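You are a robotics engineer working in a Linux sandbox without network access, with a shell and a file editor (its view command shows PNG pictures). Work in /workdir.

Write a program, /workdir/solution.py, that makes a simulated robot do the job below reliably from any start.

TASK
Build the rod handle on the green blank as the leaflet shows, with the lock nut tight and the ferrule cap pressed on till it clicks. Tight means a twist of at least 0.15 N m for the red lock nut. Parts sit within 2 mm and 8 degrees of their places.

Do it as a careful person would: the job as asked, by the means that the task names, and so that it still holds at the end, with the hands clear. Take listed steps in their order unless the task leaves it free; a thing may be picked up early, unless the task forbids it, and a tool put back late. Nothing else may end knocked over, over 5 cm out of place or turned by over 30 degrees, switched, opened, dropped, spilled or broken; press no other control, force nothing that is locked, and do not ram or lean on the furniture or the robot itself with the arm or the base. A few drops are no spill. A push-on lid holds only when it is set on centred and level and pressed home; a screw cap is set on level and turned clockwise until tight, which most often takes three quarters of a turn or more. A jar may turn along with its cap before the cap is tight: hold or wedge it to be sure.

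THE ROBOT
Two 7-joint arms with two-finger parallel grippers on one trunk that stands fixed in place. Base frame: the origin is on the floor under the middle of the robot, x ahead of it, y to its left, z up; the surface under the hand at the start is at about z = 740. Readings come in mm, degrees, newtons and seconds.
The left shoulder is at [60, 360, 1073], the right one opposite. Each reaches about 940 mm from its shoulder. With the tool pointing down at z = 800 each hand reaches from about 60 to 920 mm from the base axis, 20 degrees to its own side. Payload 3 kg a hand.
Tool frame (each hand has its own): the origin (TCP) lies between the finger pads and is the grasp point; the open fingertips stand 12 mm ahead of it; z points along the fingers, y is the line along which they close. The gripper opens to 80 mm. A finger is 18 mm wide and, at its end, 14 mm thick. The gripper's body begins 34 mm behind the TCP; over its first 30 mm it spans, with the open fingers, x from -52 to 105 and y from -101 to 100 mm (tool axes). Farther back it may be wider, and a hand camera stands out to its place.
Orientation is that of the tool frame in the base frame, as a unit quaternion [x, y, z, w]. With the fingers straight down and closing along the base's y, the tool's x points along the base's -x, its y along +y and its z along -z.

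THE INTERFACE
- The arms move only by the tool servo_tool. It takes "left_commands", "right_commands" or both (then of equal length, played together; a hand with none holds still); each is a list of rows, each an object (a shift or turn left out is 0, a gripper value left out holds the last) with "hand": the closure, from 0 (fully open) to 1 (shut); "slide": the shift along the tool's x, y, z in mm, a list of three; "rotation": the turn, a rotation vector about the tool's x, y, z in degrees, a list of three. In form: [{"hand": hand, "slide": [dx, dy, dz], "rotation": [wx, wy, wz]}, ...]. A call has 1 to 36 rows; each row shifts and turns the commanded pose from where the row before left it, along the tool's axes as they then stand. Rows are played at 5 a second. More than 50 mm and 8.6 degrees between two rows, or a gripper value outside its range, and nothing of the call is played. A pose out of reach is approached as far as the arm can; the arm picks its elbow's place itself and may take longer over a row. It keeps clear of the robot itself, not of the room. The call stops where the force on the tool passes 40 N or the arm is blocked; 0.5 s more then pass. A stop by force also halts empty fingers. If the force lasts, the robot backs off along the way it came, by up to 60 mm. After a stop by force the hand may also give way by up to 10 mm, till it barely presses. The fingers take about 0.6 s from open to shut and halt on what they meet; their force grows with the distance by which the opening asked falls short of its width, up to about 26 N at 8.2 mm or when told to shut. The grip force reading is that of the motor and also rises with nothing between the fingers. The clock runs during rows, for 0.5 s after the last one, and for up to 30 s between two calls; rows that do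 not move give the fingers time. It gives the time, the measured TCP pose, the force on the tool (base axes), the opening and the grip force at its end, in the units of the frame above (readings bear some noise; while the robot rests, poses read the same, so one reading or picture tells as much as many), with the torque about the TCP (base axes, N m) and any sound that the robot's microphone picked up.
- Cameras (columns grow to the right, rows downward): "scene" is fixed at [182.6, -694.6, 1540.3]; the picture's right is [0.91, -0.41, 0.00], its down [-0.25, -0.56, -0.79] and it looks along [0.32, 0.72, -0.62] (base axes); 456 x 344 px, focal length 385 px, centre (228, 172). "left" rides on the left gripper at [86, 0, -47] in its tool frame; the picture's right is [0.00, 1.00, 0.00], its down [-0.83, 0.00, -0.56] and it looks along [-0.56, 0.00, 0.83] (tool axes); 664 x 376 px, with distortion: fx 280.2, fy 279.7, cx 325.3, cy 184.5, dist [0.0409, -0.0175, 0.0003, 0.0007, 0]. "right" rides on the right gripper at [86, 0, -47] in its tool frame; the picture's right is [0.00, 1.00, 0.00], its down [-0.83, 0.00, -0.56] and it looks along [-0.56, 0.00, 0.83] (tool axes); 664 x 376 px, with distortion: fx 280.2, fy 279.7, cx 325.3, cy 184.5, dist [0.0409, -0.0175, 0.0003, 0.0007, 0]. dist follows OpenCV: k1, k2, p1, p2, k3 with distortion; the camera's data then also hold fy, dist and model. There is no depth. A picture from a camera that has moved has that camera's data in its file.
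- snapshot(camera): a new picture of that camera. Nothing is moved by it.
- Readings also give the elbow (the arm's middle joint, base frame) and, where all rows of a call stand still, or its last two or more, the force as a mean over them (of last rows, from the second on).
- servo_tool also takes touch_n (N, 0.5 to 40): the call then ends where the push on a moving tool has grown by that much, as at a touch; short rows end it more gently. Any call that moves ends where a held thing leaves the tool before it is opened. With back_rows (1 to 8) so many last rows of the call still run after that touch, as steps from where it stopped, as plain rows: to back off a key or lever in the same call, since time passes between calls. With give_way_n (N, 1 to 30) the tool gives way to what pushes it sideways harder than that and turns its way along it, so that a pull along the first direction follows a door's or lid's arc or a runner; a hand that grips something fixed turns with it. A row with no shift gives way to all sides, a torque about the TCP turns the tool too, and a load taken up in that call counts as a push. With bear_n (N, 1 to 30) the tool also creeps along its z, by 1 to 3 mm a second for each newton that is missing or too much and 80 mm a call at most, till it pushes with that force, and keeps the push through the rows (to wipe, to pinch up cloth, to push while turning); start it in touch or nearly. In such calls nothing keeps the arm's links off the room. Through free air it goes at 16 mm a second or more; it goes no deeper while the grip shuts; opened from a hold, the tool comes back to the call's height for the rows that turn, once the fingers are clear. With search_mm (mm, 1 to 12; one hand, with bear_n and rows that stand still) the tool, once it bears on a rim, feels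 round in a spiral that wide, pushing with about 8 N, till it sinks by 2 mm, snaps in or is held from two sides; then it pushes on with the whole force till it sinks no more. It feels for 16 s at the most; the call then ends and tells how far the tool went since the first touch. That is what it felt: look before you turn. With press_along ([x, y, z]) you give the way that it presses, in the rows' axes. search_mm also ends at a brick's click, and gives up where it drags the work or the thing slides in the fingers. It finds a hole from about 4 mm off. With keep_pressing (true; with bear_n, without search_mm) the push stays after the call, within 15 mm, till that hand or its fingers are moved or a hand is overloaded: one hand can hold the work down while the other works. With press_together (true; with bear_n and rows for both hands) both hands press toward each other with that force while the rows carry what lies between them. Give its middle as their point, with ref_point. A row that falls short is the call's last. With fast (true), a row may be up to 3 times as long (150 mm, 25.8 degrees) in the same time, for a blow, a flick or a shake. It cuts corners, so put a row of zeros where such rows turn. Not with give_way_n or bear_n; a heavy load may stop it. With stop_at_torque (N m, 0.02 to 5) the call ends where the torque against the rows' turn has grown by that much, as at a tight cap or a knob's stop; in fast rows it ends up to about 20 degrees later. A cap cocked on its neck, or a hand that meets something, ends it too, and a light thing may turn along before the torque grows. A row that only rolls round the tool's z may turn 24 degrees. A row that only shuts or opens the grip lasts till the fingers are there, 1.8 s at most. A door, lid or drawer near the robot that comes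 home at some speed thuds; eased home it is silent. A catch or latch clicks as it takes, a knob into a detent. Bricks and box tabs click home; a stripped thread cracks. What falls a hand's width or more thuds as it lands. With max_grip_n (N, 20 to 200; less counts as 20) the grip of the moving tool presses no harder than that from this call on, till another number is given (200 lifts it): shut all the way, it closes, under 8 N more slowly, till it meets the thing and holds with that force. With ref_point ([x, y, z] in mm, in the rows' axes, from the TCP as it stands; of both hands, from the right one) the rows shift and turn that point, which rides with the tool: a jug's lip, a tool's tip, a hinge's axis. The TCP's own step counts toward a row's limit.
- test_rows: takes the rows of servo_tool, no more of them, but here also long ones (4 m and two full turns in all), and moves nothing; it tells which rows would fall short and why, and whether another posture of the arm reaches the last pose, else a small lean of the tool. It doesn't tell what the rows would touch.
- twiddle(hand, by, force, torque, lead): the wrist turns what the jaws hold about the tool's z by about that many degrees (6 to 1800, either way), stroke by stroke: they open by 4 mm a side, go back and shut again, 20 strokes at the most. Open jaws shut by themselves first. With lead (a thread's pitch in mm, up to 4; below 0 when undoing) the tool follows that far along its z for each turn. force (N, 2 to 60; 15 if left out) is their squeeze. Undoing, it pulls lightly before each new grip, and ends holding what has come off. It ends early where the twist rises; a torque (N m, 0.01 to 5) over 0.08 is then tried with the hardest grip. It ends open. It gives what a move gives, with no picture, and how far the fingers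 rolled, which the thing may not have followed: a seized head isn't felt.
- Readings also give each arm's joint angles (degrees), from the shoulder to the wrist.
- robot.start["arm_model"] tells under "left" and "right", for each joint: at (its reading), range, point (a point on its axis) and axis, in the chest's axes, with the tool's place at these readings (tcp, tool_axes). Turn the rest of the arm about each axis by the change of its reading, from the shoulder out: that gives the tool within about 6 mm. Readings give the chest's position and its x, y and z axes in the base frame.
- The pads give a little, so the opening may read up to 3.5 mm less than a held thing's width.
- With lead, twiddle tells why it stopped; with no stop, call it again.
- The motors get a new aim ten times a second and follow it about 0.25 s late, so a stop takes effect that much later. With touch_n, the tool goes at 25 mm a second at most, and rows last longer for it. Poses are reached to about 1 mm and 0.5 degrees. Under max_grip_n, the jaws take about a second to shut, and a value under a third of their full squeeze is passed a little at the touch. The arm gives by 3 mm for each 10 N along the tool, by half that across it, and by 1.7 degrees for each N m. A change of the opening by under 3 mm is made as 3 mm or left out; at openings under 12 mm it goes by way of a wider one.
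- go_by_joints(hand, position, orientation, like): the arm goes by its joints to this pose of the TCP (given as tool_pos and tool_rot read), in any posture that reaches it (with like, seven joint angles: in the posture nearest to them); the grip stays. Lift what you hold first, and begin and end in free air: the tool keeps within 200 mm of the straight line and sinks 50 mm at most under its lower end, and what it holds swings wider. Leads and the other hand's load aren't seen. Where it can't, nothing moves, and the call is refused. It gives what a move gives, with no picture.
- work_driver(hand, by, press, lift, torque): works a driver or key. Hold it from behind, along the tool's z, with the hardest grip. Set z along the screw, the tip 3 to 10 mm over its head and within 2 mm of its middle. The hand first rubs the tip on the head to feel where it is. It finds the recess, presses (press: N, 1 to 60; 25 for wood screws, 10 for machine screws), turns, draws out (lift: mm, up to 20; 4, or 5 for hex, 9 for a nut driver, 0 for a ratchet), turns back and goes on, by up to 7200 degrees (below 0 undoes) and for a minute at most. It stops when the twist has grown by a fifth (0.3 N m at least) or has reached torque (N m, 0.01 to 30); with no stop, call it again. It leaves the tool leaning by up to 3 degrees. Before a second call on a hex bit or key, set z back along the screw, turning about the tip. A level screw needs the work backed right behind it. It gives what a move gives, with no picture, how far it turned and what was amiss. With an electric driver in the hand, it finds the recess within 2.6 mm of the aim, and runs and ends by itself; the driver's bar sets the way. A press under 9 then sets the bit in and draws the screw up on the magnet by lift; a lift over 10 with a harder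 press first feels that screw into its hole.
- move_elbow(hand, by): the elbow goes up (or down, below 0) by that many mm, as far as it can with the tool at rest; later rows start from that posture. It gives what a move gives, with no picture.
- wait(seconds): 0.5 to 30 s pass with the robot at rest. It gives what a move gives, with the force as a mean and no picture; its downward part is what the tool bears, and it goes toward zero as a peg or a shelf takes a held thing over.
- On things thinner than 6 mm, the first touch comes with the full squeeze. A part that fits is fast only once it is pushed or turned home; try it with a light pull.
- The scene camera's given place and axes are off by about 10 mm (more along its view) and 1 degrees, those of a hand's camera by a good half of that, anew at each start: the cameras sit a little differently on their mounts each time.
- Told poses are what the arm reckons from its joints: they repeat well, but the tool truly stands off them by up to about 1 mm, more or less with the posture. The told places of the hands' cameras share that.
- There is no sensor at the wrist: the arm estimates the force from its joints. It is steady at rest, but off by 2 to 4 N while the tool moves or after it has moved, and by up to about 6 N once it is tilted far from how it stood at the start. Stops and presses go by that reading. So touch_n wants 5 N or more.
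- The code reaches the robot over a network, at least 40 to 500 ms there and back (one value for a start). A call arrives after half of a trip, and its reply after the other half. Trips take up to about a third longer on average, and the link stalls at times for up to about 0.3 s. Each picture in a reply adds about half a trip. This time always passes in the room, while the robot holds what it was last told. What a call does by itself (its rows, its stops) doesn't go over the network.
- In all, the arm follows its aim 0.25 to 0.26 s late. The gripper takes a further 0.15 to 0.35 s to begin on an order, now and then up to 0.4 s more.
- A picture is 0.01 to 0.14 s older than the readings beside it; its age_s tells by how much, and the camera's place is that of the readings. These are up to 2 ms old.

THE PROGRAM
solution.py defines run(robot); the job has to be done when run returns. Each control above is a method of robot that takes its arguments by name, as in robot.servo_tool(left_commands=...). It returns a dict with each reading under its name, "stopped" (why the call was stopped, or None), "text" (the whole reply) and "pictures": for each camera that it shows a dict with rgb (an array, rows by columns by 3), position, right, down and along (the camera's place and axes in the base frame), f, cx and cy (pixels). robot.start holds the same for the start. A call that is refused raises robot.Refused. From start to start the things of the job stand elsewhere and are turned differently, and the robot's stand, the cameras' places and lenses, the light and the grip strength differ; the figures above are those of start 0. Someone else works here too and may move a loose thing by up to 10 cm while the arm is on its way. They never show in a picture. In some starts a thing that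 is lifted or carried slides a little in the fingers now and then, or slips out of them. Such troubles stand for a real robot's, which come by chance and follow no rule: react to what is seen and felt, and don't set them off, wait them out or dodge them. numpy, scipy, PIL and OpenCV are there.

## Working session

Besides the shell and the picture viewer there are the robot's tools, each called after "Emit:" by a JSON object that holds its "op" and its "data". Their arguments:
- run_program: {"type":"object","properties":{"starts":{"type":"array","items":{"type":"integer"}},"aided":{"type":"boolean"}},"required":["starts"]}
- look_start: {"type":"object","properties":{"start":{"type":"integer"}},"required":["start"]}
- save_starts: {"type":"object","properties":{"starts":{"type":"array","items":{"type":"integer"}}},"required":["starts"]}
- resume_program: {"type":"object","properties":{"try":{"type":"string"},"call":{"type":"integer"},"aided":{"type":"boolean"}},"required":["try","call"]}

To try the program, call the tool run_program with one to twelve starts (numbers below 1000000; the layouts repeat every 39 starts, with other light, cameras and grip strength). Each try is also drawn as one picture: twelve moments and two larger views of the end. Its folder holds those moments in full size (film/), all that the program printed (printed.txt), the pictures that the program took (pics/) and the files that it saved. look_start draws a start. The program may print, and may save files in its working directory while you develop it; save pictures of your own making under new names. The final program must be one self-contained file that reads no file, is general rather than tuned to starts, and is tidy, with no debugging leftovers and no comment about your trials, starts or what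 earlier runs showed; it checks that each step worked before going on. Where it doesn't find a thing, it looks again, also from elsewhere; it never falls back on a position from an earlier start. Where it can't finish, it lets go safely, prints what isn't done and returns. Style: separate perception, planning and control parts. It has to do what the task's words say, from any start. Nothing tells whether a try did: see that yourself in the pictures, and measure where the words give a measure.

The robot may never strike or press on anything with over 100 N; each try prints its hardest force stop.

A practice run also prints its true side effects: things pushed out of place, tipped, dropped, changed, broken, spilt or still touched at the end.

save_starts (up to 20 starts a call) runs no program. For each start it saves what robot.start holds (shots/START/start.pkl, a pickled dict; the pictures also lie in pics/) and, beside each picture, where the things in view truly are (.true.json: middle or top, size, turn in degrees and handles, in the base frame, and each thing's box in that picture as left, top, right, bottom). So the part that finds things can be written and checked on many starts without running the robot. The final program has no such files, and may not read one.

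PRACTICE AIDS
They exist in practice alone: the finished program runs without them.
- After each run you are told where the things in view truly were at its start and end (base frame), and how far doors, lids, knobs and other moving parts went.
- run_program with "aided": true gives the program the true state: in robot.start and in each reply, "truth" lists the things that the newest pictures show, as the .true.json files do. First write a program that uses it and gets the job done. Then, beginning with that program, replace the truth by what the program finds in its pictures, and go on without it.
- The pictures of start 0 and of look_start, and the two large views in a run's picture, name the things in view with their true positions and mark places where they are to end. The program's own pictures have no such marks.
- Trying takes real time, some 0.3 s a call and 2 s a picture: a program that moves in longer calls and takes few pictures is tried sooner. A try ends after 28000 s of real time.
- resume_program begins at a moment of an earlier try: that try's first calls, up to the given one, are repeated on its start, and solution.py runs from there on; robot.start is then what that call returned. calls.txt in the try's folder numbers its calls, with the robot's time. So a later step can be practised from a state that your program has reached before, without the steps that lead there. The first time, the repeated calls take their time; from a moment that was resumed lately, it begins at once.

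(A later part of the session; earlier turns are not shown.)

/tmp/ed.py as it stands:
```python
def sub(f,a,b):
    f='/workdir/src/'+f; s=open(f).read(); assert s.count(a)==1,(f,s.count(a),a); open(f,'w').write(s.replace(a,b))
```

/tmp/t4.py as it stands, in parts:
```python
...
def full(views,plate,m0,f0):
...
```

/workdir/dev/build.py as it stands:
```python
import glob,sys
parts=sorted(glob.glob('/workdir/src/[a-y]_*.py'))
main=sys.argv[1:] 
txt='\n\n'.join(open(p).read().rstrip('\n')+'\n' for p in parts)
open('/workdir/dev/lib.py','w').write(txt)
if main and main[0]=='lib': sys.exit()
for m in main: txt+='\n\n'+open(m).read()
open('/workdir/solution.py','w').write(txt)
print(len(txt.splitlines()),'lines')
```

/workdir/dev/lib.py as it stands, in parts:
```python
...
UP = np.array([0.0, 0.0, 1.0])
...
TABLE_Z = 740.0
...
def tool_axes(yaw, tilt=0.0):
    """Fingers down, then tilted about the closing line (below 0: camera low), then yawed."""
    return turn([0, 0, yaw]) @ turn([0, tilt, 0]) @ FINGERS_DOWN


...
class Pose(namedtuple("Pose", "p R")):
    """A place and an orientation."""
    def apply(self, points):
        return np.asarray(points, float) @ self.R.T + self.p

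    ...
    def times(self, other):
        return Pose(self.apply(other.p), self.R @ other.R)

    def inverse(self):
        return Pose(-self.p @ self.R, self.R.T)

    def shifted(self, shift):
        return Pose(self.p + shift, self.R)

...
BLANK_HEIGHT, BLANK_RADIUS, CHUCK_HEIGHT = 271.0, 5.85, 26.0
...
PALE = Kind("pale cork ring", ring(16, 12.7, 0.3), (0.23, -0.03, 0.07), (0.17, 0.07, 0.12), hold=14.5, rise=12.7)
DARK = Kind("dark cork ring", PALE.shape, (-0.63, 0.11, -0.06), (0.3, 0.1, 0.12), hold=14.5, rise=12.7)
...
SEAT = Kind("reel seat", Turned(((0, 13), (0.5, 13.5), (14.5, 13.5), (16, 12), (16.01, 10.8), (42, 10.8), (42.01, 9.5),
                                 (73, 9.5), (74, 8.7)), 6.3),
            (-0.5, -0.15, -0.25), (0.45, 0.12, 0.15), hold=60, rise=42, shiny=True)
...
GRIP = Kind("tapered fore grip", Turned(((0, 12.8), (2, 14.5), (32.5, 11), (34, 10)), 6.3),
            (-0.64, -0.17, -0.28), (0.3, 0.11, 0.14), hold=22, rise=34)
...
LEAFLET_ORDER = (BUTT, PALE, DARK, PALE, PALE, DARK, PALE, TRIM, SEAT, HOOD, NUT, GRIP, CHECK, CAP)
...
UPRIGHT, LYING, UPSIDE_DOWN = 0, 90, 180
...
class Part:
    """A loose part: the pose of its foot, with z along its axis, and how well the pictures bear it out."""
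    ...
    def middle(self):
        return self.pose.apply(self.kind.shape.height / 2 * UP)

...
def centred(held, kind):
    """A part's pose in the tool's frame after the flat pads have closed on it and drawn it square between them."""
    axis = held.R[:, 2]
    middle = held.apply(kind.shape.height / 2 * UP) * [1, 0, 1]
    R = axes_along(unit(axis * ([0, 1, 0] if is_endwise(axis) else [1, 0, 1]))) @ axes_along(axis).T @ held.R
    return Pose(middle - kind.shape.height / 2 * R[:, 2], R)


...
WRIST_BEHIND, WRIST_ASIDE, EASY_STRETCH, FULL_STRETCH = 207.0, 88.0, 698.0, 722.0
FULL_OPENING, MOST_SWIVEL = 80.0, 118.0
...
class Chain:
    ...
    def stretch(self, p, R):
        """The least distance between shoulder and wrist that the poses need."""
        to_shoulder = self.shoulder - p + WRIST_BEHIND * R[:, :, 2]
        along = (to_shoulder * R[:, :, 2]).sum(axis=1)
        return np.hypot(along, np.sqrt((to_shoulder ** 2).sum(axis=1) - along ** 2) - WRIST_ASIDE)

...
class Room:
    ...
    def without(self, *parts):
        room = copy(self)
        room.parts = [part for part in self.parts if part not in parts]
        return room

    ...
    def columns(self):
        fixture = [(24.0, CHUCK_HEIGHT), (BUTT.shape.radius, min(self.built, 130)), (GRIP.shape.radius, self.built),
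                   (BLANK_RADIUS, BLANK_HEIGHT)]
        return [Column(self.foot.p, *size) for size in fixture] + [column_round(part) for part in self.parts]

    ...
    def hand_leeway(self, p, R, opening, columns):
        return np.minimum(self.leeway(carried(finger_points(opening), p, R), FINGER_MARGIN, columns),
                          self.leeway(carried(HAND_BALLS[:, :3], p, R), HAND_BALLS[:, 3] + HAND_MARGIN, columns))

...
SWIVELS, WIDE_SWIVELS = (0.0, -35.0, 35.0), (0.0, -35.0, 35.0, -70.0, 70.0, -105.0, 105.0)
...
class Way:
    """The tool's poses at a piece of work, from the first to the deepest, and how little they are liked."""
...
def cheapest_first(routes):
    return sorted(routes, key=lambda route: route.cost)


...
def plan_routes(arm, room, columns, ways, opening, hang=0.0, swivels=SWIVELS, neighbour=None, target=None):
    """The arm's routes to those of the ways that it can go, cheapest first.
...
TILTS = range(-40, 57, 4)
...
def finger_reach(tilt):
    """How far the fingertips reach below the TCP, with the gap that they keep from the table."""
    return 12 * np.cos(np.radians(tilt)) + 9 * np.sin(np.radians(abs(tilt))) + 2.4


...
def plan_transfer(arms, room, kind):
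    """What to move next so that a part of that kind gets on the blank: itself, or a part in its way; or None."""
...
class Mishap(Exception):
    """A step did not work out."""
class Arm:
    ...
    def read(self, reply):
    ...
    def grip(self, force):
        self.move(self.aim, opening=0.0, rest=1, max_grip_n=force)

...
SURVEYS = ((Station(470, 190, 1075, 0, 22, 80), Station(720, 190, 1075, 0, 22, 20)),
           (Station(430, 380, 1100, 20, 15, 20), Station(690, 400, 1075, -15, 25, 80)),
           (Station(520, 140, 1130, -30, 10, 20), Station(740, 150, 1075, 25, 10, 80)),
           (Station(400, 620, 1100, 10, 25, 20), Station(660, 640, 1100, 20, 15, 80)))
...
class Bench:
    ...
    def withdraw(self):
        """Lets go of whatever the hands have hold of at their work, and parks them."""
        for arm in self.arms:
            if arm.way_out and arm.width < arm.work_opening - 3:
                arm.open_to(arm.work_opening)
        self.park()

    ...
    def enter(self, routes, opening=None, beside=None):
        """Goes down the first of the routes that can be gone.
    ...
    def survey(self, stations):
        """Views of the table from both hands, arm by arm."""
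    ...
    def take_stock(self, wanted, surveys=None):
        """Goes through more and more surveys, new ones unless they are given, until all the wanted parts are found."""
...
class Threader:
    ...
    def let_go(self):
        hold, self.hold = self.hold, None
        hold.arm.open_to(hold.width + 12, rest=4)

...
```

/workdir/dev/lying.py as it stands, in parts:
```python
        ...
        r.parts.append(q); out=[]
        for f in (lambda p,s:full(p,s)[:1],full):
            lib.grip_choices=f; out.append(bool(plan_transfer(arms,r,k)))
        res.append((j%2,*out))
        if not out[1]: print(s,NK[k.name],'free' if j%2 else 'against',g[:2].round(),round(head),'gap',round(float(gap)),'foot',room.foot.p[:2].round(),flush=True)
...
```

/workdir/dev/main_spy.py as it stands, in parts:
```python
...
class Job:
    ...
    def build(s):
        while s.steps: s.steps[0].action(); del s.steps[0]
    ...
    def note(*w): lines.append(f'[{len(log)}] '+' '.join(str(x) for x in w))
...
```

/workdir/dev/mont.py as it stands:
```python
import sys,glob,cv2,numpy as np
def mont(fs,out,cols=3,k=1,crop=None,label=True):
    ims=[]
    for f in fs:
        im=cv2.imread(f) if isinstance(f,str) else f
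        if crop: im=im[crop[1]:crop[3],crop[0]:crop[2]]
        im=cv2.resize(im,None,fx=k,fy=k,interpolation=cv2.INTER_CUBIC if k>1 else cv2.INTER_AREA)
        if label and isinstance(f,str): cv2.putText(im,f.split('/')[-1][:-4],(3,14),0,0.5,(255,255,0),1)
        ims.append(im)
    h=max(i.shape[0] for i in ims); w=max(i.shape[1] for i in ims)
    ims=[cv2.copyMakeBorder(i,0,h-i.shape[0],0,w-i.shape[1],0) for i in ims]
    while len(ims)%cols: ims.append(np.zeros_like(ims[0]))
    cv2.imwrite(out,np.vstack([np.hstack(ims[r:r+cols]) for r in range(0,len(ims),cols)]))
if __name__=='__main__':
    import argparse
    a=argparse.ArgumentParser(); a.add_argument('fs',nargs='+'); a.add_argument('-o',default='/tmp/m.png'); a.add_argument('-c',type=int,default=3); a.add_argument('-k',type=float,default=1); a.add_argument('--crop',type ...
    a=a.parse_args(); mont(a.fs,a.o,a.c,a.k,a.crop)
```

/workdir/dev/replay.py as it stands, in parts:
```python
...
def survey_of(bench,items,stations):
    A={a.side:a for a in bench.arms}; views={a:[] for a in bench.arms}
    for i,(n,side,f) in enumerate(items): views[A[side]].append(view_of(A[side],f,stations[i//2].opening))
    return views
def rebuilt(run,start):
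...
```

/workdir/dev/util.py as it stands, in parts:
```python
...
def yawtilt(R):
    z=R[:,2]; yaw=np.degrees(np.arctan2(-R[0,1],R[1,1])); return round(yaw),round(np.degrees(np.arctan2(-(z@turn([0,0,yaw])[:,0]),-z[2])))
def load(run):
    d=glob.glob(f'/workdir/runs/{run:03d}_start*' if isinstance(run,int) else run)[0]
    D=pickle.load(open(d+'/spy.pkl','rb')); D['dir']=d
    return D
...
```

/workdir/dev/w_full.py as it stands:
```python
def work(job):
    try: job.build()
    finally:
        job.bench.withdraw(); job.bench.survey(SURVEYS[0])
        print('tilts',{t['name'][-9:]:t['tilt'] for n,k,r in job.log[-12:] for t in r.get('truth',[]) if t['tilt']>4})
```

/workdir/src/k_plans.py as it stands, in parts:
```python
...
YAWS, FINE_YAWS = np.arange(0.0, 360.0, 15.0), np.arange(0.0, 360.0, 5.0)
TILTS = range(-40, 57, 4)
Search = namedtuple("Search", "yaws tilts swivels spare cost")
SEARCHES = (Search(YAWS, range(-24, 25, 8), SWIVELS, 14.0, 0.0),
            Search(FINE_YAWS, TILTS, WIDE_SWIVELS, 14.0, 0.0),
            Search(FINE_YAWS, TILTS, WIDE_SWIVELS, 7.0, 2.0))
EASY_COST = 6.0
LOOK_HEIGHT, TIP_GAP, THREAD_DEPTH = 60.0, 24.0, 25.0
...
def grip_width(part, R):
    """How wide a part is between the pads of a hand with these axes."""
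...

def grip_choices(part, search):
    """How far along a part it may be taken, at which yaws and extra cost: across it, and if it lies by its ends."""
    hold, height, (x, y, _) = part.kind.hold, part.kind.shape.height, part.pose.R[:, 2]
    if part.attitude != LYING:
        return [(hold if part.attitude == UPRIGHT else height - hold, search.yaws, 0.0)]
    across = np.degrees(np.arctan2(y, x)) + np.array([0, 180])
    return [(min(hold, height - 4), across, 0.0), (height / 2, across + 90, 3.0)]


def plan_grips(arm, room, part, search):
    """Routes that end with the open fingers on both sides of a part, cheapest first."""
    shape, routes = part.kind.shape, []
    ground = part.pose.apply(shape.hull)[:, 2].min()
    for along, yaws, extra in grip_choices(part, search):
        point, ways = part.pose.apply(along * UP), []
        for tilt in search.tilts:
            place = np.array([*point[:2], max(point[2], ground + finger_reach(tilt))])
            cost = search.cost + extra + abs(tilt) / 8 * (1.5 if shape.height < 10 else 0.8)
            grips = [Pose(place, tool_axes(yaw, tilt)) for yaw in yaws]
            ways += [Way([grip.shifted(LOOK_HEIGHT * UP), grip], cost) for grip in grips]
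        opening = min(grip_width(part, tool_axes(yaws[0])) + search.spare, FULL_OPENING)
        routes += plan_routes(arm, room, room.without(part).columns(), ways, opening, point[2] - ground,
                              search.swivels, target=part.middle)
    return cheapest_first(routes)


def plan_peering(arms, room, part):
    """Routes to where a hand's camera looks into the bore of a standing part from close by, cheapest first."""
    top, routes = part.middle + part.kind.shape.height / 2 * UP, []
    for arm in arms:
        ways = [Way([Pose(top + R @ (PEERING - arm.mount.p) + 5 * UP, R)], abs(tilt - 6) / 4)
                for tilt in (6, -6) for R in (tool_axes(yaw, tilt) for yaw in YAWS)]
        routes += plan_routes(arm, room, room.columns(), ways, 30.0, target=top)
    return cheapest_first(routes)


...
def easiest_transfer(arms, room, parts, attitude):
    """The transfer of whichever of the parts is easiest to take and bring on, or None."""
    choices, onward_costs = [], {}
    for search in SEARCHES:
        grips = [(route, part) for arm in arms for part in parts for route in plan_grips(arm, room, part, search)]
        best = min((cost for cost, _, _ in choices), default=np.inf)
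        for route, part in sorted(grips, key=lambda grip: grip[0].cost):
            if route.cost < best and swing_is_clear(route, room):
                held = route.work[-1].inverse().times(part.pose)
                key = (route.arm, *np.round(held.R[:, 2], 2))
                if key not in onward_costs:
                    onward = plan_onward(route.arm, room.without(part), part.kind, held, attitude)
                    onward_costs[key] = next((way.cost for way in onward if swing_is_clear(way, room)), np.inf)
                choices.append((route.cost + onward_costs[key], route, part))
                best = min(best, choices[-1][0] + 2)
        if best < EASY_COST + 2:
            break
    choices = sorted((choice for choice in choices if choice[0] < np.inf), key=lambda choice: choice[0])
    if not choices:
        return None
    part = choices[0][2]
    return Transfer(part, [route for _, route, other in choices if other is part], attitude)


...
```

```bash
cd /workdir && echo "import lib; lib.note=lambda *a: None" >> dev/util.py; export OMP_NUM_THREADS=1; sed -i 's/^        res.append((j%2,\*out))/        res.append((j%2,*out)); print("R",j%2,*map(int,out),flush=True)/' dev/lying.py
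cat > /tmp/t421d.py <<'EOF'
from replay import *
b,P=rebuilt('/workdir/runs/035_start421',421)
b.room.built=CHUCK_HEIGHT+sum(k.rise for k in LEAFLET_ORDER[:11])
b.take_stock(LEAFLET_ORDER[11:],[survey_of(b,P[-20:][:4],SURVEYS[0])])
room=b.room; p=[p for p in room.parts if p.kind is GRIP][0]; others=room.without(p).parts
for dx in(0,2,6,12,20):
    q=Part(GRIP,p.pose.shifted([dx,0,0]),1); room.parts=others+[q]; t=time.time(); tr=plan_transfer(b.arms,room,GRIP)
    print(dx,tr and (tr.attitude,[(r.arm.side,yawtilt(r.work[-1].R),round(float(r.leeway),1),r.opening) for r in tr.routes[:2]]),round(time.time()-t,1))
EOF
(timeout 520 dev/py dev/lying.py 2 5 8 11 14 17 20 23 26 29 32 > /tmp/l1.txt 2>&1 &  dev/py /tmp/t421d.py; timeout 400 dev/py dev/lying.py 28 30 33 34 35 36 37 38 > /tmp/l2.txt 2>&1; wait); cat /tmp/l1.txt /tmp/l2.txt | grep -v '^R'; cat /tmp/l1.txt /tmp/l2.txt | grep '^R' | sort | uniq -c
```

```text
0 (90, [('left', (122, 48), 1.0, 41.16393442622951), ('left', (122, 48), 1.0, 41.16393442622951)]) 1.8
2 None 0.1
6 None 0.1
12 None 0.1
20 None 0.1
2 nut against [852. 470.] 73 gap 3 foot [668. -31.]
2 cap against [737. 550.] 81 gap 1 foot [668. -31.]
5 dark against [895. 527.] 79 gap 3 foot [676.  73.]
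5 trim free [ 833. -488.] 49 gap 7 foot [676.  73.]
11 check against [723. 445.] 76 gap 3 foot [ 665. -236.]
11 nut against [ 838. -127.] 75 gap 3 foot [ 665. -236.]
28 hood against [824. -52.] 78 gap 3 foot [609. -82.]
30 pale against [673. 490.] 112 gap 1 foot [ 618. -174.]
30 trim against [ 810. -163.] 63 gap 2 foot [ 618. -174.]
33 dark against [801. 460.] 79 gap 3 foot [ 660. -125.]
34 cap against [612.   7.] 98 gap 4 foot [670.  75.]
34 pale against [863. 583.] 94 gap 3 foot [670.  75.]
34 check against [852. 136.] 98 gap 1 foot [670.  75.]
36 cap against [ 737. -116.] 94 gap 1 foot [ 673. -129.]
     13 R 0 0 0
     10 R 0 0 1
     16 R 0 1 1
      1 R 1 0 0
     37 R 1 1 1
```

```bash
cd /workdir && export OMP_NUM_THREADS=1; cat > /tmp/t421e.py <<'EOF'
from replay import *
import lib
b,P=rebuilt('/workdir/runs/035_start421',421)
b.room.built=CHUCK_HEIGHT+sum(k.rise for k in LEAFLET_ORDER[:11])
b.take_stock(LEAFLET_ORDER[11:],[survey_of(b,P[-20:][:4],SURVEYS[0])])
room=b.room; p=[p for p in room.parts if p.kind is GRIP][0]; room=room.without(p); cols=room.columns()
p=Part(GRIP,p.pose.shifted([3,0,0]),1)
for a in b.arms:
  for yaw in range(2,362,15):
    row=''
    for tilt in TILTS:
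        g=Pose(np.array([*p.middle[:2],740+finger_reach(tilt)]),tool_axes(yaw,tilt))
        if a.chain.stretch(g.p[None],g.R[None])[0]>=FULL_STRETCH: c='.'
        elif room.hand_leeway(g.p[None],g.R[None],48,cols)[0]<0: c='h'
        elif plan_routes(a,room,cols,[Way([g.shifted(60*UP),g])],48,13,WIDE_SWIVELS,target=p.middle): c='#'
        else: c='a'
        row+=c
    if set(row)!={'.'}: print(a.side,'%3d'%yaw,row)
EOF
dev/py /tmp/t421e.py
```

```text
left   2 hhh#a....................
left  17 hhha.....................
left 107 .....................hhhh
left 122 .................hhh##hhh
left 137 ................a#####aaa
left 152 ...............a########a
left 167 ................########a
left 182 ................a########
left 197 .................a#######
left 212 ......................hhh
left 302 hhhh.....................
left 317 hhh#a....................
left 332 hhh##a...................
left 347 hhh##....................
```

```bash
cd /workdir && export OMP_NUM_THREADS=1; cat > /tmp/w.py <<'EOF'
import sys,re; sys.path.insert(0,'/tmp')
from ed import sub
sub('k_plans.py','''Search = namedtuple("Search", "yaws tilts swivels spare cost")
SEARCHES = (Search(YAWS, range(-24, 25, 8), SWIVELS, 14.0, 0.0),
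            Search(FINE_YAWS, TILTS, WIDE_SWIVELS, 14.0, 0.0),
            Search(FINE_YAWS, TILTS, WIDE_SWIVELS, 7.0, 2.0))
''','''Search = namedtuple("Search", "yaws skews tilts swivels spare cost")
SEARCHES = (Search(YAWS, (0,), range(-24, 25, 8), SWIVELS, 14.0, 0.0),
            Search(FINE_YAWS, (0,), TILTS, WIDE_SWIVELS, 14.0, 0.0),
            Search(FINE_YAWS, (0, -12, 12, -24, 24), TILTS, WIDE_SWIVELS, 7.0, 2.0))
''')
s=open('/workdir/src/k_plans.py').read()
a=s.index('def grip_choices('); b=s.index('def plan_peering(')
s=s[:a]+'''def grip_choices(part, search):
    """How far along a part it may be taken, at which yaws, how far off square and at what extra cost.

    A lying part may be taken across its axis or by its ends.
    """
    hold, height, (x, y, _) = part.kind.hold, part.kind.shape.height, part.pose.R[:, 2]
    if part.attitude != LYING:
        return [(hold if part.attitude == UPRIGHT else height - hold, search.yaws, 0, 0.0)]
    heading = np.degrees(np.arctan2(y, x))
    return [(along, heading + square + skew + np.array([0, 180]), skew, cost + abs(skew) / 4) for skew in search.skews
            for along, square, cost in ((min(hold, height - 4), 0, 0.0), (height / 2, 90, 3.0))]


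def plan_grips(arm, room, part, search):
    """Routes that end with the open fingers on both sides of a part, cheapest first."""
    shape, routes = part.kind.shape, []
    ground = part.pose.apply(shape.hull)[:, 2].min()
    for along, yaws, skew, extra in grip_choices(part, search):
        point, ways = part.pose.apply(along * UP), []
        for tilt in search.tilts:
            place = np.array([*point[:2], max(point[2], ground + finger_reach(tilt))])
            cost = search.cost + extra + abs(tilt) / 8 * (1.5 if shape.height < 10 else 0.8)
            grips = [Pose(place, tool_axes(yaw, tilt)) for yaw in yaws]
            ways += [Way([grip.shifted(LOOK_HEIGHT * UP), grip], cost) for grip in grips]
        width = (grip_width(part, tool_axes(yaws[0])) + 18 * np.sin(np.radians(abs(skew)))) / np.cos(np.radians(skew))
        if width + search.spare <= FULL_OPENING:
            routes += plan_routes(arm, room, room.without(part).columns(), ways, width + search.spare,
                                  point[2] - ground, search.swivels, target=part.middle)
    return cheapest_first(routes)


'''+s[b:]
open('/workdir/src/k_plans.py','w').write(s)
sub('k_plans.py','held = route.work[-1].inverse().times(part.pose)','held = centred(route.work[-1].inverse().times(part.pose), part.kind)')
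EOF
python3 /tmp/w.py && python3 dev/build.py lib; sed -i 's/for f in (lambda p,s:full(p,s)\[:1\],full):/for f in (lambda p,s:full(p,s)[:1],full):/' dev/lying.py
(timeout 520 dev/py dev/lying.py 2 5 8 11 14 17 20 23 26 29 32 > /tmp/l1.txt 2>&1 &  dev/py /tmp/t421d.py; timeout 450 dev/py dev/lying.py 28 30 33 34 35 36 37 38 > /tmp/l2.txt 2>&1; wait); cat /tmp/l1.txt /tmp/l2.txt | grep -v '^R'; cat /tmp/l1.txt /tmp/l2.txt | grep '^R' | sort | uniq -c; cat dev/w_rec.py; cat dev/w_full.py; sed -n 1,60p dev/main_spy.py
```

```text
0 (90, [('left', (122, 48), 1.0, np.float64(41.16393442622951)), ('left', (122, 48), 1.0, np.float64(41.16393442622951))]) 2.9
2 (90, [('left', (-160, 36), 14.6, np.float64(45.58559833547139)), ('left', (134, 28), 6.9, np.float64(38.596810990246524))]) 11.6
6 (90, [('left', (-160, 36), 13.8, np.float64(45.58559833547139)), ('left', (-160, 40), 7.8, np.float64(45.58559833547139))]) 7.5
12 (90, [('left', (-172, 40), 13.8, np.float64(52.23174980475924)), ('left', (-172, 36), 13.8, np.float64(52.23174980475924))]) 3.4
20 (90, [('left', (-172, 48), 8.6, np.float64(52.23174980475924)), ('left', (-172, 48), 8.6, np.float64(52.23174980475924))]) 3.4
2 nut against [852. 470.] 73 gap 3 foot [668. -31.]
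5 dark against [895. 527.] 79 gap 3 foot [676.  73.]
33 dark against [801. 460.] 79 gap 3 foot [ 660. -125.]
34 check against [852. 136.] 98 gap 1 foot [670.  75.]
      4 R 0 0 0
     17 R 0 0 1
     14 R 0 1 1
      1 R 1 0 1
     34 R 1 1 1
def work(job):
    rng=np.random.default_rng(int(abs(job.arms[0].pose.p).sum()*10))
    T=job.t; real=T.thread; done=set()
    def thread():
        n=len(job.steps); kind=T.hold.kind
        if n in done or rng.uniform()>(0.25 if kind in (PALE,DARK) else 0.6):
            done.add(n); return real()
        done.add(n); arm=T.hold.arm
        for _ in range(8):
            spot=np.array([rng.uniform(500,700),arm.sign*rng.uniform(100,430),TABLE_Z+rng.uniform(80,115)])
            tilt=rng.uniform(70,100) if kind.shape.reversible else rng.uniform(70,140)
            routes=plan_routes(arm,job.room,job.room.columns(),[Way([Pose(spot,tool_axes(y,tilt))],rng.uniform(0,3)) for y in YAWS],50.0,70.0)
            routes=[r for r in routes if r.leeway>25]
            if routes:
                job.bench.enter(routes,opening=0.0); T.let_go(); note('DROP',kind.name,spot,tilt); raise Mishap('drop')
        return real()
    T.thread=thread
    try: job.build()
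    finally:
        job.bench.survey(SURVEYS[0])
        note('tilts',{t['name'][-9:]:t['tilt'] for n,k,r in job.log[-12:] for t in r.get('truth',[]) if t['tilt']>4})
def work(job):
    try: job.build()
    finally:
        job.bench.withdraw(); job.bench.survey(SURVEYS[0])
        print('tilts',{t['name'][-9:]:t['tilt'] for n,k,r in job.log[-12:] for t in r.get('truth',[]) if t['tilt']>4})
def yaw_tilt(R):
    z=R[:,2]; yaw=np.degrees(np.arctan2(-R[0,1],R[1,1])); return round(yaw),round(np.degrees(np.arctan2(-(z@turn([0,0,yaw])[:,0]),-z[2])))
real_run=run
class Job:
    def __init__(s,robot): s.bench=Bench(robot); s.arms=s.bench.arms; s.t=Threader(s.bench); s.steps=leaflet_steps(s.bench,s.t)
    @property
    def room(s): return s.bench.room
    def build(s):
        while s.steps: s.steps[0].action(); del s.steps[0]
def run(robot):
    import pickle,sys,traceback,time
    np.set_printoptions(precision=1,suppress=True,linewidth=200)
    log=[]; shots=[]; lines=[]
    global note
    def note(*w): lines.append(f'[{len(log)}] '+' '.join(str(x) for x in w))
    saved=pickle.load(open(RESUME,'rb')) if globals().get('RESUME') else None
    class Spy:
        start=saved['start'] if saved else robot.start; Refused=robot.Refused
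        def __getattr__(s,n):
            def f(**k):
                try: r=getattr(robot,n)(**k)
                except robot.Refused as e: note('refused',n,str(e)[:200]); raise
                if n=='snapshot': s.pic=r['pictures'][k['camera']]
                log.append((n,k,{a:b for a,b in r.items() if a not in('pictures',)}))
                if 'leant' in r.get('text',''): note('LEANT',[l for l in r['text'].split('\n') if 'leant' in l])
                return r
            return f
    spy=Spy(); job=Job(spy); look=Arm.look
    if saved:
        r=robot.wait(seconds=0.5)
        for a in job.arms: a.read(r); a.aim=a.pose; a.mount=Pose(*saved['mounts'][a.side]); job.bench.feet[a]=Pose(*saved['feet'][a.side])
    job.saved=saved; job.spy=spy; job.log=log
    def spied(arm):
        v=look(arm); f=sys._getframe(1)
        loc={k:(tuple(x) if isinstance(x,Pose) else x.name if isinstance(x,Kind) else (x.kind.name,tuple(x.pose)) if isinstance(x,(Part,Hold)) else x) for k,x in f.f_locals.items() if isinstance(x,(Pose,Kind,Part,Hold,float))}
        shots.append(dict(call=len(log),tag=f.f_code.co_name,line=f.f_lineno,side=arm.side,pic=spy.pic,tool=tuple(v.tool),width=arm.width,step=job.steps[0].name if job.steps else '',built=job.room.built if job.room else 0,loc=loc))
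        return v
    Arm.look=spied
    t=time.process_time()
    try:
        work(job)
    except Exception:
        note(traceback.format_exc())
    print('left',len(job.steps),'calls',len(log),'pics',len(shots),'cpu',round(time.process_time()-t),'touches',sum('touch at' in l for l in lines),[l[:90] for l in lines if 'MISHAP' in l or 'Traceback' in l or 'failed' in l or 'LEANT' in l][:5])
    open('notes.txt','w').write('\n'.join(lines)+'\n')
    pickle.dump(dict(new=1,start=dict(spy.start),shots=shots,log=log,feet={k.side:tuple(v) for k,v in job.bench.feet.items()},mounts={a.side:tuple(a.mount) for a in job.arms}),open('spy.pkl','wb'))
def restore(job,done):
    b=job.bench; foot=b.feet[job.arms[0]].toward(b.feet[job.arms[1]],0.5)
    vs=[View(s['pic'],Pose(*s['tool']),s['width'],Pose(*job.saved['mounts'][s['side']])) for s in job.saved['shots'][:4]]
    b.room=Room(foot,find_backdrop(vs,foot))
    for k in LEAFLET_ORDER[:done]: b.room.built+=k.rise
    job.steps=job.steps[1+done+(done>11):]
```

```bash
cd /workdir && python3 - <<'EOF'
import pickle
p=pickle.load(open('/workdir/shots/421/start.pkl','rb'))['left_tool_pos']
open('/workdir/dev/w_odd.py','w').write('''def work(job):
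    global grip_choices
    rng=np.random.default_rng(int(abs(job.arms[0].pose.p).sum()*10))
    plain=np.linalg.norm(job.arms[0].pose.p-%r)<1
    T=job.t; real=T.thread; done=set(); odd=[]; full=grip_choices; pick=T.pick_up
    def grip_choices(part,search):
        c=full(part,search)
        if not odd or part.attitude!=LYING: return c
        return [c[odd[0] if part.kind is not SEAT else 8]] if len(c)>2 else []
    def pick_up(tr):
        was=list(odd)
        if tr.part.attitude==LYING: odd.clear()
        ok=pick(tr)
        if tr.part.attitude==LYING: note('ODD' if was else 'lying',was,tr.part.kind.name,'to',tr.attitude,ok,T.hold and (T.hold.width,T.hold.pose.R[:,2]))
        return ok
    def thread():
        n=len(job.steps); kind=T.hold.kind; odd.clear()
        if plain or n in done or rng.uniform()>(0.3 if kind in (PALE,DARK) else 0.75):
            done.add(n); return real()
        done.add(n); arm=T.hold.arm
        for _ in range(8):
            spot=np.array([rng.uniform(500,650),arm.sign*rng.uniform(100,380),TABLE_Z+rng.uniform(60,100)])
            routes=plan_routes(arm,job.room,job.room.columns(),[Way([Pose(spot,tool_axes(y,t))],rng.uniform(0,3)) for y in YAWS for t in (72,80)],50.0,70.0)
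            routes=[r for r in routes if r.leeway>25]
            if routes:
                job.bench.enter(routes,opening=0.0); T.let_go(); odd.append(int(rng.choice([1,1,3,6,7,8,9]))); note('DROP',kind.name,spot,odd); raise Mishap('drop')
        return real()
    T.thread=thread; T.pick_up=pick_up
    try: job.build()
    finally:
        job.bench.withdraw(); job.bench.survey(SURVEYS[0])
        print('tilts',{t['name'][-9:]:t['tilt'] for n,k,r in job.log[-12:] for t in r.get('truth',[]) if t['tilt']>4})
'''%(list(p),))
EOF
python3 dev/build.py dev/main_spy.py dev/w_odd.py
```

```text
2311 lines
```

Emit:
{"op": "run_program", "data": {"starts": [420,421,433,444], "aided": true}}

```text
start 420: the program ran to its end; ended at 2092 s after 926 calls; force stops 0; side effects: none; picture: runs/040_start420/film.png
truly, at the start (base frame, mm): rubber butt ring middle [626.0, 108.0, 749.0], turned 39.0 degrees; pale cork ring middle [674.0, 22.0, 746.0], turned 121.0 degrees; dark cork ring middle [634.0, -71.0, 746.0], turned -7.0 degrees; pale cork ring middle [447.0, -173.0, 746.0], turned 36.0 degrees; pale cork ring middle [514.0, -155.0, 746.0], turned 106.0 degrees; dark cork ring middle [513.0, 19.0, 746.0], turned 114.0 degrees; pale cork ring middle [583.0, -324.0, 746.0], turned 116.0 degrees; gold trim ring middle [436.0, 71.0, 744.0], turned -108.0 degrees; reel seat middle [659.0, -394.0, 777.0], turned 140.0 degrees; sliding hood middle [680.0, -324.0, 747.0], turned -66.0 degrees; tapered fore grip middle [515.0, -316.0, 757.0], turned 145.0 degrees; winding check middle [736.0, -376.0, 744.0], turned 77.0 degrees; red lock nut middle [763.0, -160.0, 746.0], turned 170.0 degrees; yellow ferrule cap middle [743.0, -248.0, 749.0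], turned -4.0 degrees
truly, at the end (base frame, mm): rubber butt ring middle [615.0, -180.0, 775.0], turned -52.0 degrees; pale cork ring middle [615.0, -180.0, 854.0], turned 79.0 degrees; dark cork ring middle [615.0, -180.0, 841.0], turned -24.0 degrees; pale cork ring middle [615.0, -180.0, 828.0], turned 19.0 degrees; pale cork ring middle [615.0, -180.0, 816.0], turned 91.0 degrees; dark cork ring middle [615.0, -180.0, 803.0], turned 100.0 degrees; pale cork ring middle [615.0, -180.0, 790.0], turned 131.0 degrees; gold trim ring middle [615.0, -180.0, 864.0], turned 12.0 degrees; reel seat middle [615.0, -180.0, 905.0], turned 174.0 degrees; sliding hood middle [615.0, -180.0, 916.0], turned -100.0 degrees; tapered fore grip middle [615.0, -180.0, 959.0], turned -159.0 degrees; winding check middle [615.0, -180.0, 980.0], turned -73.0 degrees; red lock nut middle [615.0, -180.0, 929.0], turned 110.0 degrees; yellow ferrule cap middle [615.0, -180.0, 1008.0], turned -81.0 degrees
Putting on the gold trim ring: drop.
Putting on the reel seat: drop.
Putting on the sliding hood: drop.
Putting on the red lock nut: the right arm was stopped on its way up: stopped in row 4 (right hand): the held thing left the tool; the commanded pose is now the measured one.
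The lock nut is down its thread and stands a twist of 0.19 N m.
Putting on the tapered fore grip: drop.
Putting on the winding check: drop.
Putting on the yellow ferrule cap: drop.
tilts {'trim ring': 180, 'ding hood': 180}
left 0 calls 926 pics 259 cpu 204 touches 1 ['[201] MISHAP drop', '[243] MISHAP drop', '[307] MISHAP drop', '[391] MISHAP the right arm was stopped on its way up: stopped in row 4 (right hand): the h', '[643] MISHAP drop']

start 421: the program ran to its end; ended at 1059 s after 570 calls; force stops 0; side effects: none; picture: runs/040_start421/film.png
truly, at the start (base frame, mm): rubber butt ring middle [543.0, -13.0, 749.0], turned 176.0 degrees; pale cork ring middle [809.0, -196.0, 746.0], turned -83.0 degrees; dark cork ring middle [788.0, 267.0, 746.0], turned 109.0 degrees; pale cork ring middle [723.0, 247.0, 746.0], turned 97.0 degrees; pale cork ring middle [718.0, 49.0, 746.0], turned 146.0 degrees; dark cork ring middle [528.0, 67.0, 746.0], turned -9.0 degrees; pale cork ring middle [666.0, -233.0, 746.0], turned 142.0 degrees; gold trim ring middle [765.0, 125.0, 744.0], turned -153.0 degrees; reel seat middle [624.0, -9.0, 777.0], turned -14.0 degrees; sliding hood middle [776.0, -7.0, 747.0], turned -152.0 degrees; tapered fore grip middle [831.0, 4.0, 757.0], turned -93.0 degrees; winding check middle [745.0, -415.0, 744.0], turned 165.0 degrees; red lock nut middle [567.0, -346.0, 746.0], turned -147.0 degrees; yellow ferrule cap middle [708.0, -348.0, 749.0], turned -29.0 degrees
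truly, at the end (base frame, mm): rubber butt ring middle [715.0, -80.0, 775.0], turned -133.0 degrees; pale cork ring middle [715.0, -80.0, 828.0], turned -114.0 degrees; dark cork ring middle [715.0, -80.0, 841.0], turned 63.0 degrees; pale cork ring middle [715.0, -80.0, 853.0], turned 86.0 degrees; pale cork ring middle [715.0, -80.0, 815.0], turned 145.0 degrees; dark cork ring middle [715.0, -80.0, 803.0], turned -28.0 degrees; pale cork ring middle [715.0, -80.0, 790.0], turned 128.0 degrees; gold trim ring middle [715.0, -80.0, 864.0], turned -166.0 degrees; reel seat middle [715.0, -79.0, 905.0], turned -41.0 degrees; sliding hood middle [715.0, -79.0, 916.0], turned 127.0 degrees; tapered fore grip middle [715.0, -80.0, 959.0], turned -108.0 degrees; winding check middle [715.0, -80.0, 980.0], turned 172.0 degrees; red lock nut middle [715.0, -79.0, 929.0], turned 152.0 degrees; yellow ferrule cap middle [715.0, -80.0, 1008.0], turned -29.0 degrees
Putting on the dark cork ring: the right arm was stopped on its way up: stopped in row 11 (right hand): the held thing left the tool; the commanded pose is now the measured one.
Putting on the dark cork ring: the right arm was stopped on its way up: stopped in row 4 (right hand): the held thing left the tool; the commanded pose is now the measured one.
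The lock nut is down its thread and stands a twist of 0.18 N m.
tilts {'cork ring': 180}
left 0 calls 570 pics 157 cpu 67 touches 1 ['[98] MISHAP the right arm was stopped on its way up: stopped in row 11 (right hand): the h', '[118] MISHAP the right arm was stopped on its way up: stopped in row 4 (right hand): the h']

start 433: the program ran to its end; ended at 773 s after 297 calls; force stops 0; side effects: none; picture: runs/040_start433/film.png
truly, at the start (base frame, mm): rubber butt ring middle [820.0, -48.0, 749.0], turned 76.0 degrees; pale cork ring middle [550.0, -188.0, 746.0], turned -60.0 degrees; dark cork ring middle [624.0, 244.0, 746.0], turned 110.0 degrees; pale cork ring middle [615.0, -18.0, 746.0], turned 19.0 degrees; pale cork ring middle [789.0, 203.0, 746.0], turned -45.0 degrees; dark cork ring middle [646.0, 79.0, 746.0], turned 17.0 degrees; pale cork ring middle [582.0, 48.0, 746.0], turned -17.0 degrees; gold trim ring middle [744.0, 69.0, 744.0], turned -61.0 degrees; reel seat middle [752.0, -483.0, 777.0], turned 61.0 degrees; sliding hood middle [758.0, -197.0, 747.0], turned -31.0 degrees; tapered fore grip middle [840.0, -378.0, 757.0], turned -57.0 degrees; winding check middle [780.0, -299.0, 744.0], turned -135.0 degrees; red lock nut middle [549.0, -129.0, 746.0], turned 8.0 degrees; yellow ferrule cap middle [590.0, -362.0, 749.0], turned -126.0 degrees
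truly, at the end (base frame, mm): rubber butt ring middle [604.0, -157.0, 755.0], turned 27.0 degrees; pale cork ring middle [550.0, -188.0, 746.0], turned -60.0 degrees; dark cork ring middle [624.0, 244.0, 746.0], turned 110.0 degrees; pale cork ring middle [615.0, -18.0, 746.0], turned 19.0 degrees; pale cork ring middle [789.0, 203.0, 746.0], turned -45.0 degrees; dark cork ring middle [646.0, 79.0, 746.0], turned 17.0 degrees; pale cork ring middle [582.0, 48.0, 746.0], turned -17.0 degrees; gold trim ring middle [744.0, 69.0, 744.0], turned -61.0 degrees; reel seat middle [752.0, -483.0, 777.0], turned 61.0 degrees; sliding hood middle [758.0, -197.0, 747.0], turned -31.0 degrees; tapered fore grip middle [840.0, -378.0, 757.0], turned -57.0 degrees; winding check middle [780.0, -299.0, 744.0], turned -135.0 degrees; red lock nut middle [546.0, -129.0, 746.0], turned 6.0 degrees; yellow ferrule cap middle [590.0, -362.0, 749.0], turned -126.0 degrees
Putting on the rubber butt ring: drop.
Putting on the rubber butt ring: the rubber butt ring was no longer there.
Putting on the rubber butt ring: no rubber butt ring was found within reach.
Putting on the rubber butt ring: no rubber butt ring was found within reach.
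Putting on the rubber butt ring: no rubber butt ring was found within reach.
Putting on the rubber butt ring: no rubber butt ring was found within reach.
Putting on the rubber butt ring: no rubber butt ring was found within reach.
tilts {'butt ring': 156}
left 16 calls 297 pics 129 cpu 274 touches 0 ['[60] MISHAP drop', '[78] MISHAP the rubber butt ring was no longer there', '[120] MISHAP no rubber butt ring was found within reach', '[162] MISHAP no rubber butt ring was found within reach', '[204] MISHAP no rubber butt ring was found within reach']

start 444: the program ran to its end; ended at 1262 s after 493 calls; force stops 0; side effects: rh cork5 on the floor; picture: runs/040_start444/film.png
truly, at the start (base frame, mm): rubber butt ring middle [537.0, -51.0, 749.0], turned -16.0 degrees; pale cork ring middle [558.0, 254.0, 746.0], turned -147.0 degrees; dark cork ring middle [636.0, 265.0, 746.0], turned 75.0 degrees; pale cork ring middle [597.0, 334.0, 746.0], turned -107.0 degrees; pale cork ring middle [430.0, 309.0, 746.0], turned 2.0 degrees; dark cork ring middle [726.0, 180.0, 746.0], turned -124.0 degrees; pale cork ring middle [617.0, 27.0, 746.0], turned 9.0 degrees; gold trim ring middle [749.0, 274.0, 744.0], turned -127.0 degrees; reel seat middle [699.0, 20.0, 777.0], turned 10.0 degrees; sliding hood middle [782.0, 79.0, 747.0], turned -87.0 degrees; tapered fore grip middle [402.0, -30.0, 757.0], turned -109.0 degrees; winding check middle [616.0, -44.0, 744.0], turned 51.0 degrees; red lock nut middle [590.0, -145.0, 746.0], turned -3.0 degrees; yellow ferrule cap middle [455.0, 61.0, 749.0], turned 18.0 degrees
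truly, at the end (base frame, mm): rubber butt ring middle [615.0, 120.0, 775.0], turned -44.0 degrees; pale cork ring middle [615.0, 120.0, 790.0], turned -176.0 degrees; dark cork ring middle [615.0, 120.0, 803.0], turned 79.0 degrees; pale cork ring middle [615.0, 120.0, 816.0], turned -122.0 degrees; pale cork ring middle [615.0, 120.0, 828.0], turned -41.0 degrees; pale cork ring middle [617.0, 27.0, 746.0], turned 9.0 degrees; gold trim ring middle [749.0, 274.0, 744.0], turned -127.0 degrees; reel seat middle [699.0, 20.0, 777.0], turned 10.0 degrees; sliding hood middle [782.0, 79.0, 747.0], turned -87.0 degrees; tapered fore grip middle [402.0, -30.0, 757.0], turned -109.0 degrees; winding check middle [616.0, -44.0, 744.0], turned 51.0 degrees; red lock nut middle [590.0, -145.0, 746.0], turned -3.0 degrees; yellow ferrule cap middle [455.0, 61.0, 749.0], turned 18.0 degrees
Putting on the rubber butt ring: drop.
Putting on the rubber butt ring: the rubber butt ring could not be turned over.
Putting on the dark cork ring: drop.
Putting on the dark cork ring: no dark cork ring was found within reach.
Putting on the dark cork ring: no dark cork ring was found within reach.
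Putting on the dark cork ring: no dark cork ring was found within reach.
Putting on the dark cork ring: no dark cork ring was found within reach.
Putting on the dark cork ring: no dark cork ring was found within reach.
tilts {}
left 11 calls 493 pics 177 cpu 370 touches 0 ['[60] MISHAP drop', '[95] MISHAP the rubber butt ring could not be turned over', '[273] MISHAP drop', '[316] MISHAP no dark cork ring was found within reach', '[358] MISHAP no dark cork ring was found within reach']
```

```bash
cd /workdir && cp dev/solution_v2.py solution.py; for d in $(ls -d runs/* | tail -4); do echo == $d; grep -h 'ODD\|DROP\|lying \[\|twists\|MISHAP\|Traceback\|Error' $d/notes.txt | grep -v 'MISHAP.*drop$' | cut -c1-150; done
```

```text
== runs/040_start420
[201] DROP gold trim ring [ 507.1 -111.3  830. ] [1]
[243] DROP reel seat [ 512.9 -126.4  832.3] [1]
[262] ODD [1] reel seat to 0 True (18.2, array([-0.7,  0. , -0.7]))
[307] DROP sliding hood [ 599.9 -358.4  809.3] [7]
[327] ODD [7] sliding hood to 90 True (13.1, array([-0.,  1.,  0.]))
[349] lying [] sliding hood to 0 True (26.2, array([ 0.9, -0. , -0.5]))
[391] MISHAP the right arm was stopped on its way up: stopped in row 4 (right hand): the held thing left the tool; the commanded pose is now the measu
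[622] twists [ 0. -2. -2. -1. -2. -2. -2. -1.  2. -0. -0. -1. -0. -1. -0. -1. -0. -1.  9. 21. 27. 19.]
[643] DROP tapered fore grip [ 522.3 -304.3  833.4] [1]
[662] ODD [1] tapered fore grip to 90 True (35.0, array([-0.,  1., -0.]))
[684] lying [] tapered fore grip to 0 True (26.0, array([ 0.9,  0. , -0.4]))
[729] DROP winding check [ 560.3 -240.1  822.4] [9]
[773] ODD [9] winding check to 90 False None
[783] lying [] winding check to 0 True (21.4, array([ 0.9,  0. , -0.3]))
[828] DROP yellow ferrule cap [ 579.4 -223.4  829.2] [9]
[851] ODD [9] yellow ferrule cap to 90 True (17.7, array([-0., -1.,  0.]))
[879] lying [] yellow ferrule cap to 0 True (17.9, array([ 0.9, -0. , -0.5]))
== runs/040_start421
[98] MISHAP the right arm was stopped on its way up: stopped in row 11 (right hand): the held thing left the tool; the commanded pose is now the measu
[118] MISHAP the right arm was stopped on its way up: stopped in row 4 (right hand): the held thing left the tool; the commanded pose is now the measu
[485] twists [ 0. -2.  3.  0.  1.  0.  2. -1.  2. -1. -1.  2. -1. -2. -1. -1. -2. -2. 18. 41. 40.]
== runs/040_start433
[60] DROP rubber butt ring [ 554.7 -142.7  824.9] [1]
[78] MISHAP the rubber butt ring was no longer there
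[120] MISHAP no rubber butt ring was found within reach
[162] MISHAP no rubber butt ring was found within reach
[204] MISHAP no rubber butt ring was found within reach
[246] MISHAP no rubber butt ring was found within reach
[288] MISHAP no rubber butt ring was found within reach
[297] Traceback (most recent call last):
== runs/040_start444
[60] DROP rubber butt ring [635.2 192.9 815.8] [7]
[95] MISHAP the rubber butt ring could not be turned over
[120] ODD [7] rubber butt ring to 90 True (17.1, array([-0., -1.,  0.]))
[142] lying [] rubber butt ring to 0 True (30.9, array([ 0.9,  0. , -0.5]))
[273] DROP dark cork ring [555.  171.9 824.6] [8]
[316] MISHAP no dark cork ring was found within reach
[358] MISHAP no dark cork ring was found within reach
[400] MISHAP no dark cork ring was found within reach
[442] MISHAP no dark cork ring was found within reach
[484] MISHAP no dark cork ring was found within reach
[493] Traceback (most recent call last):
```

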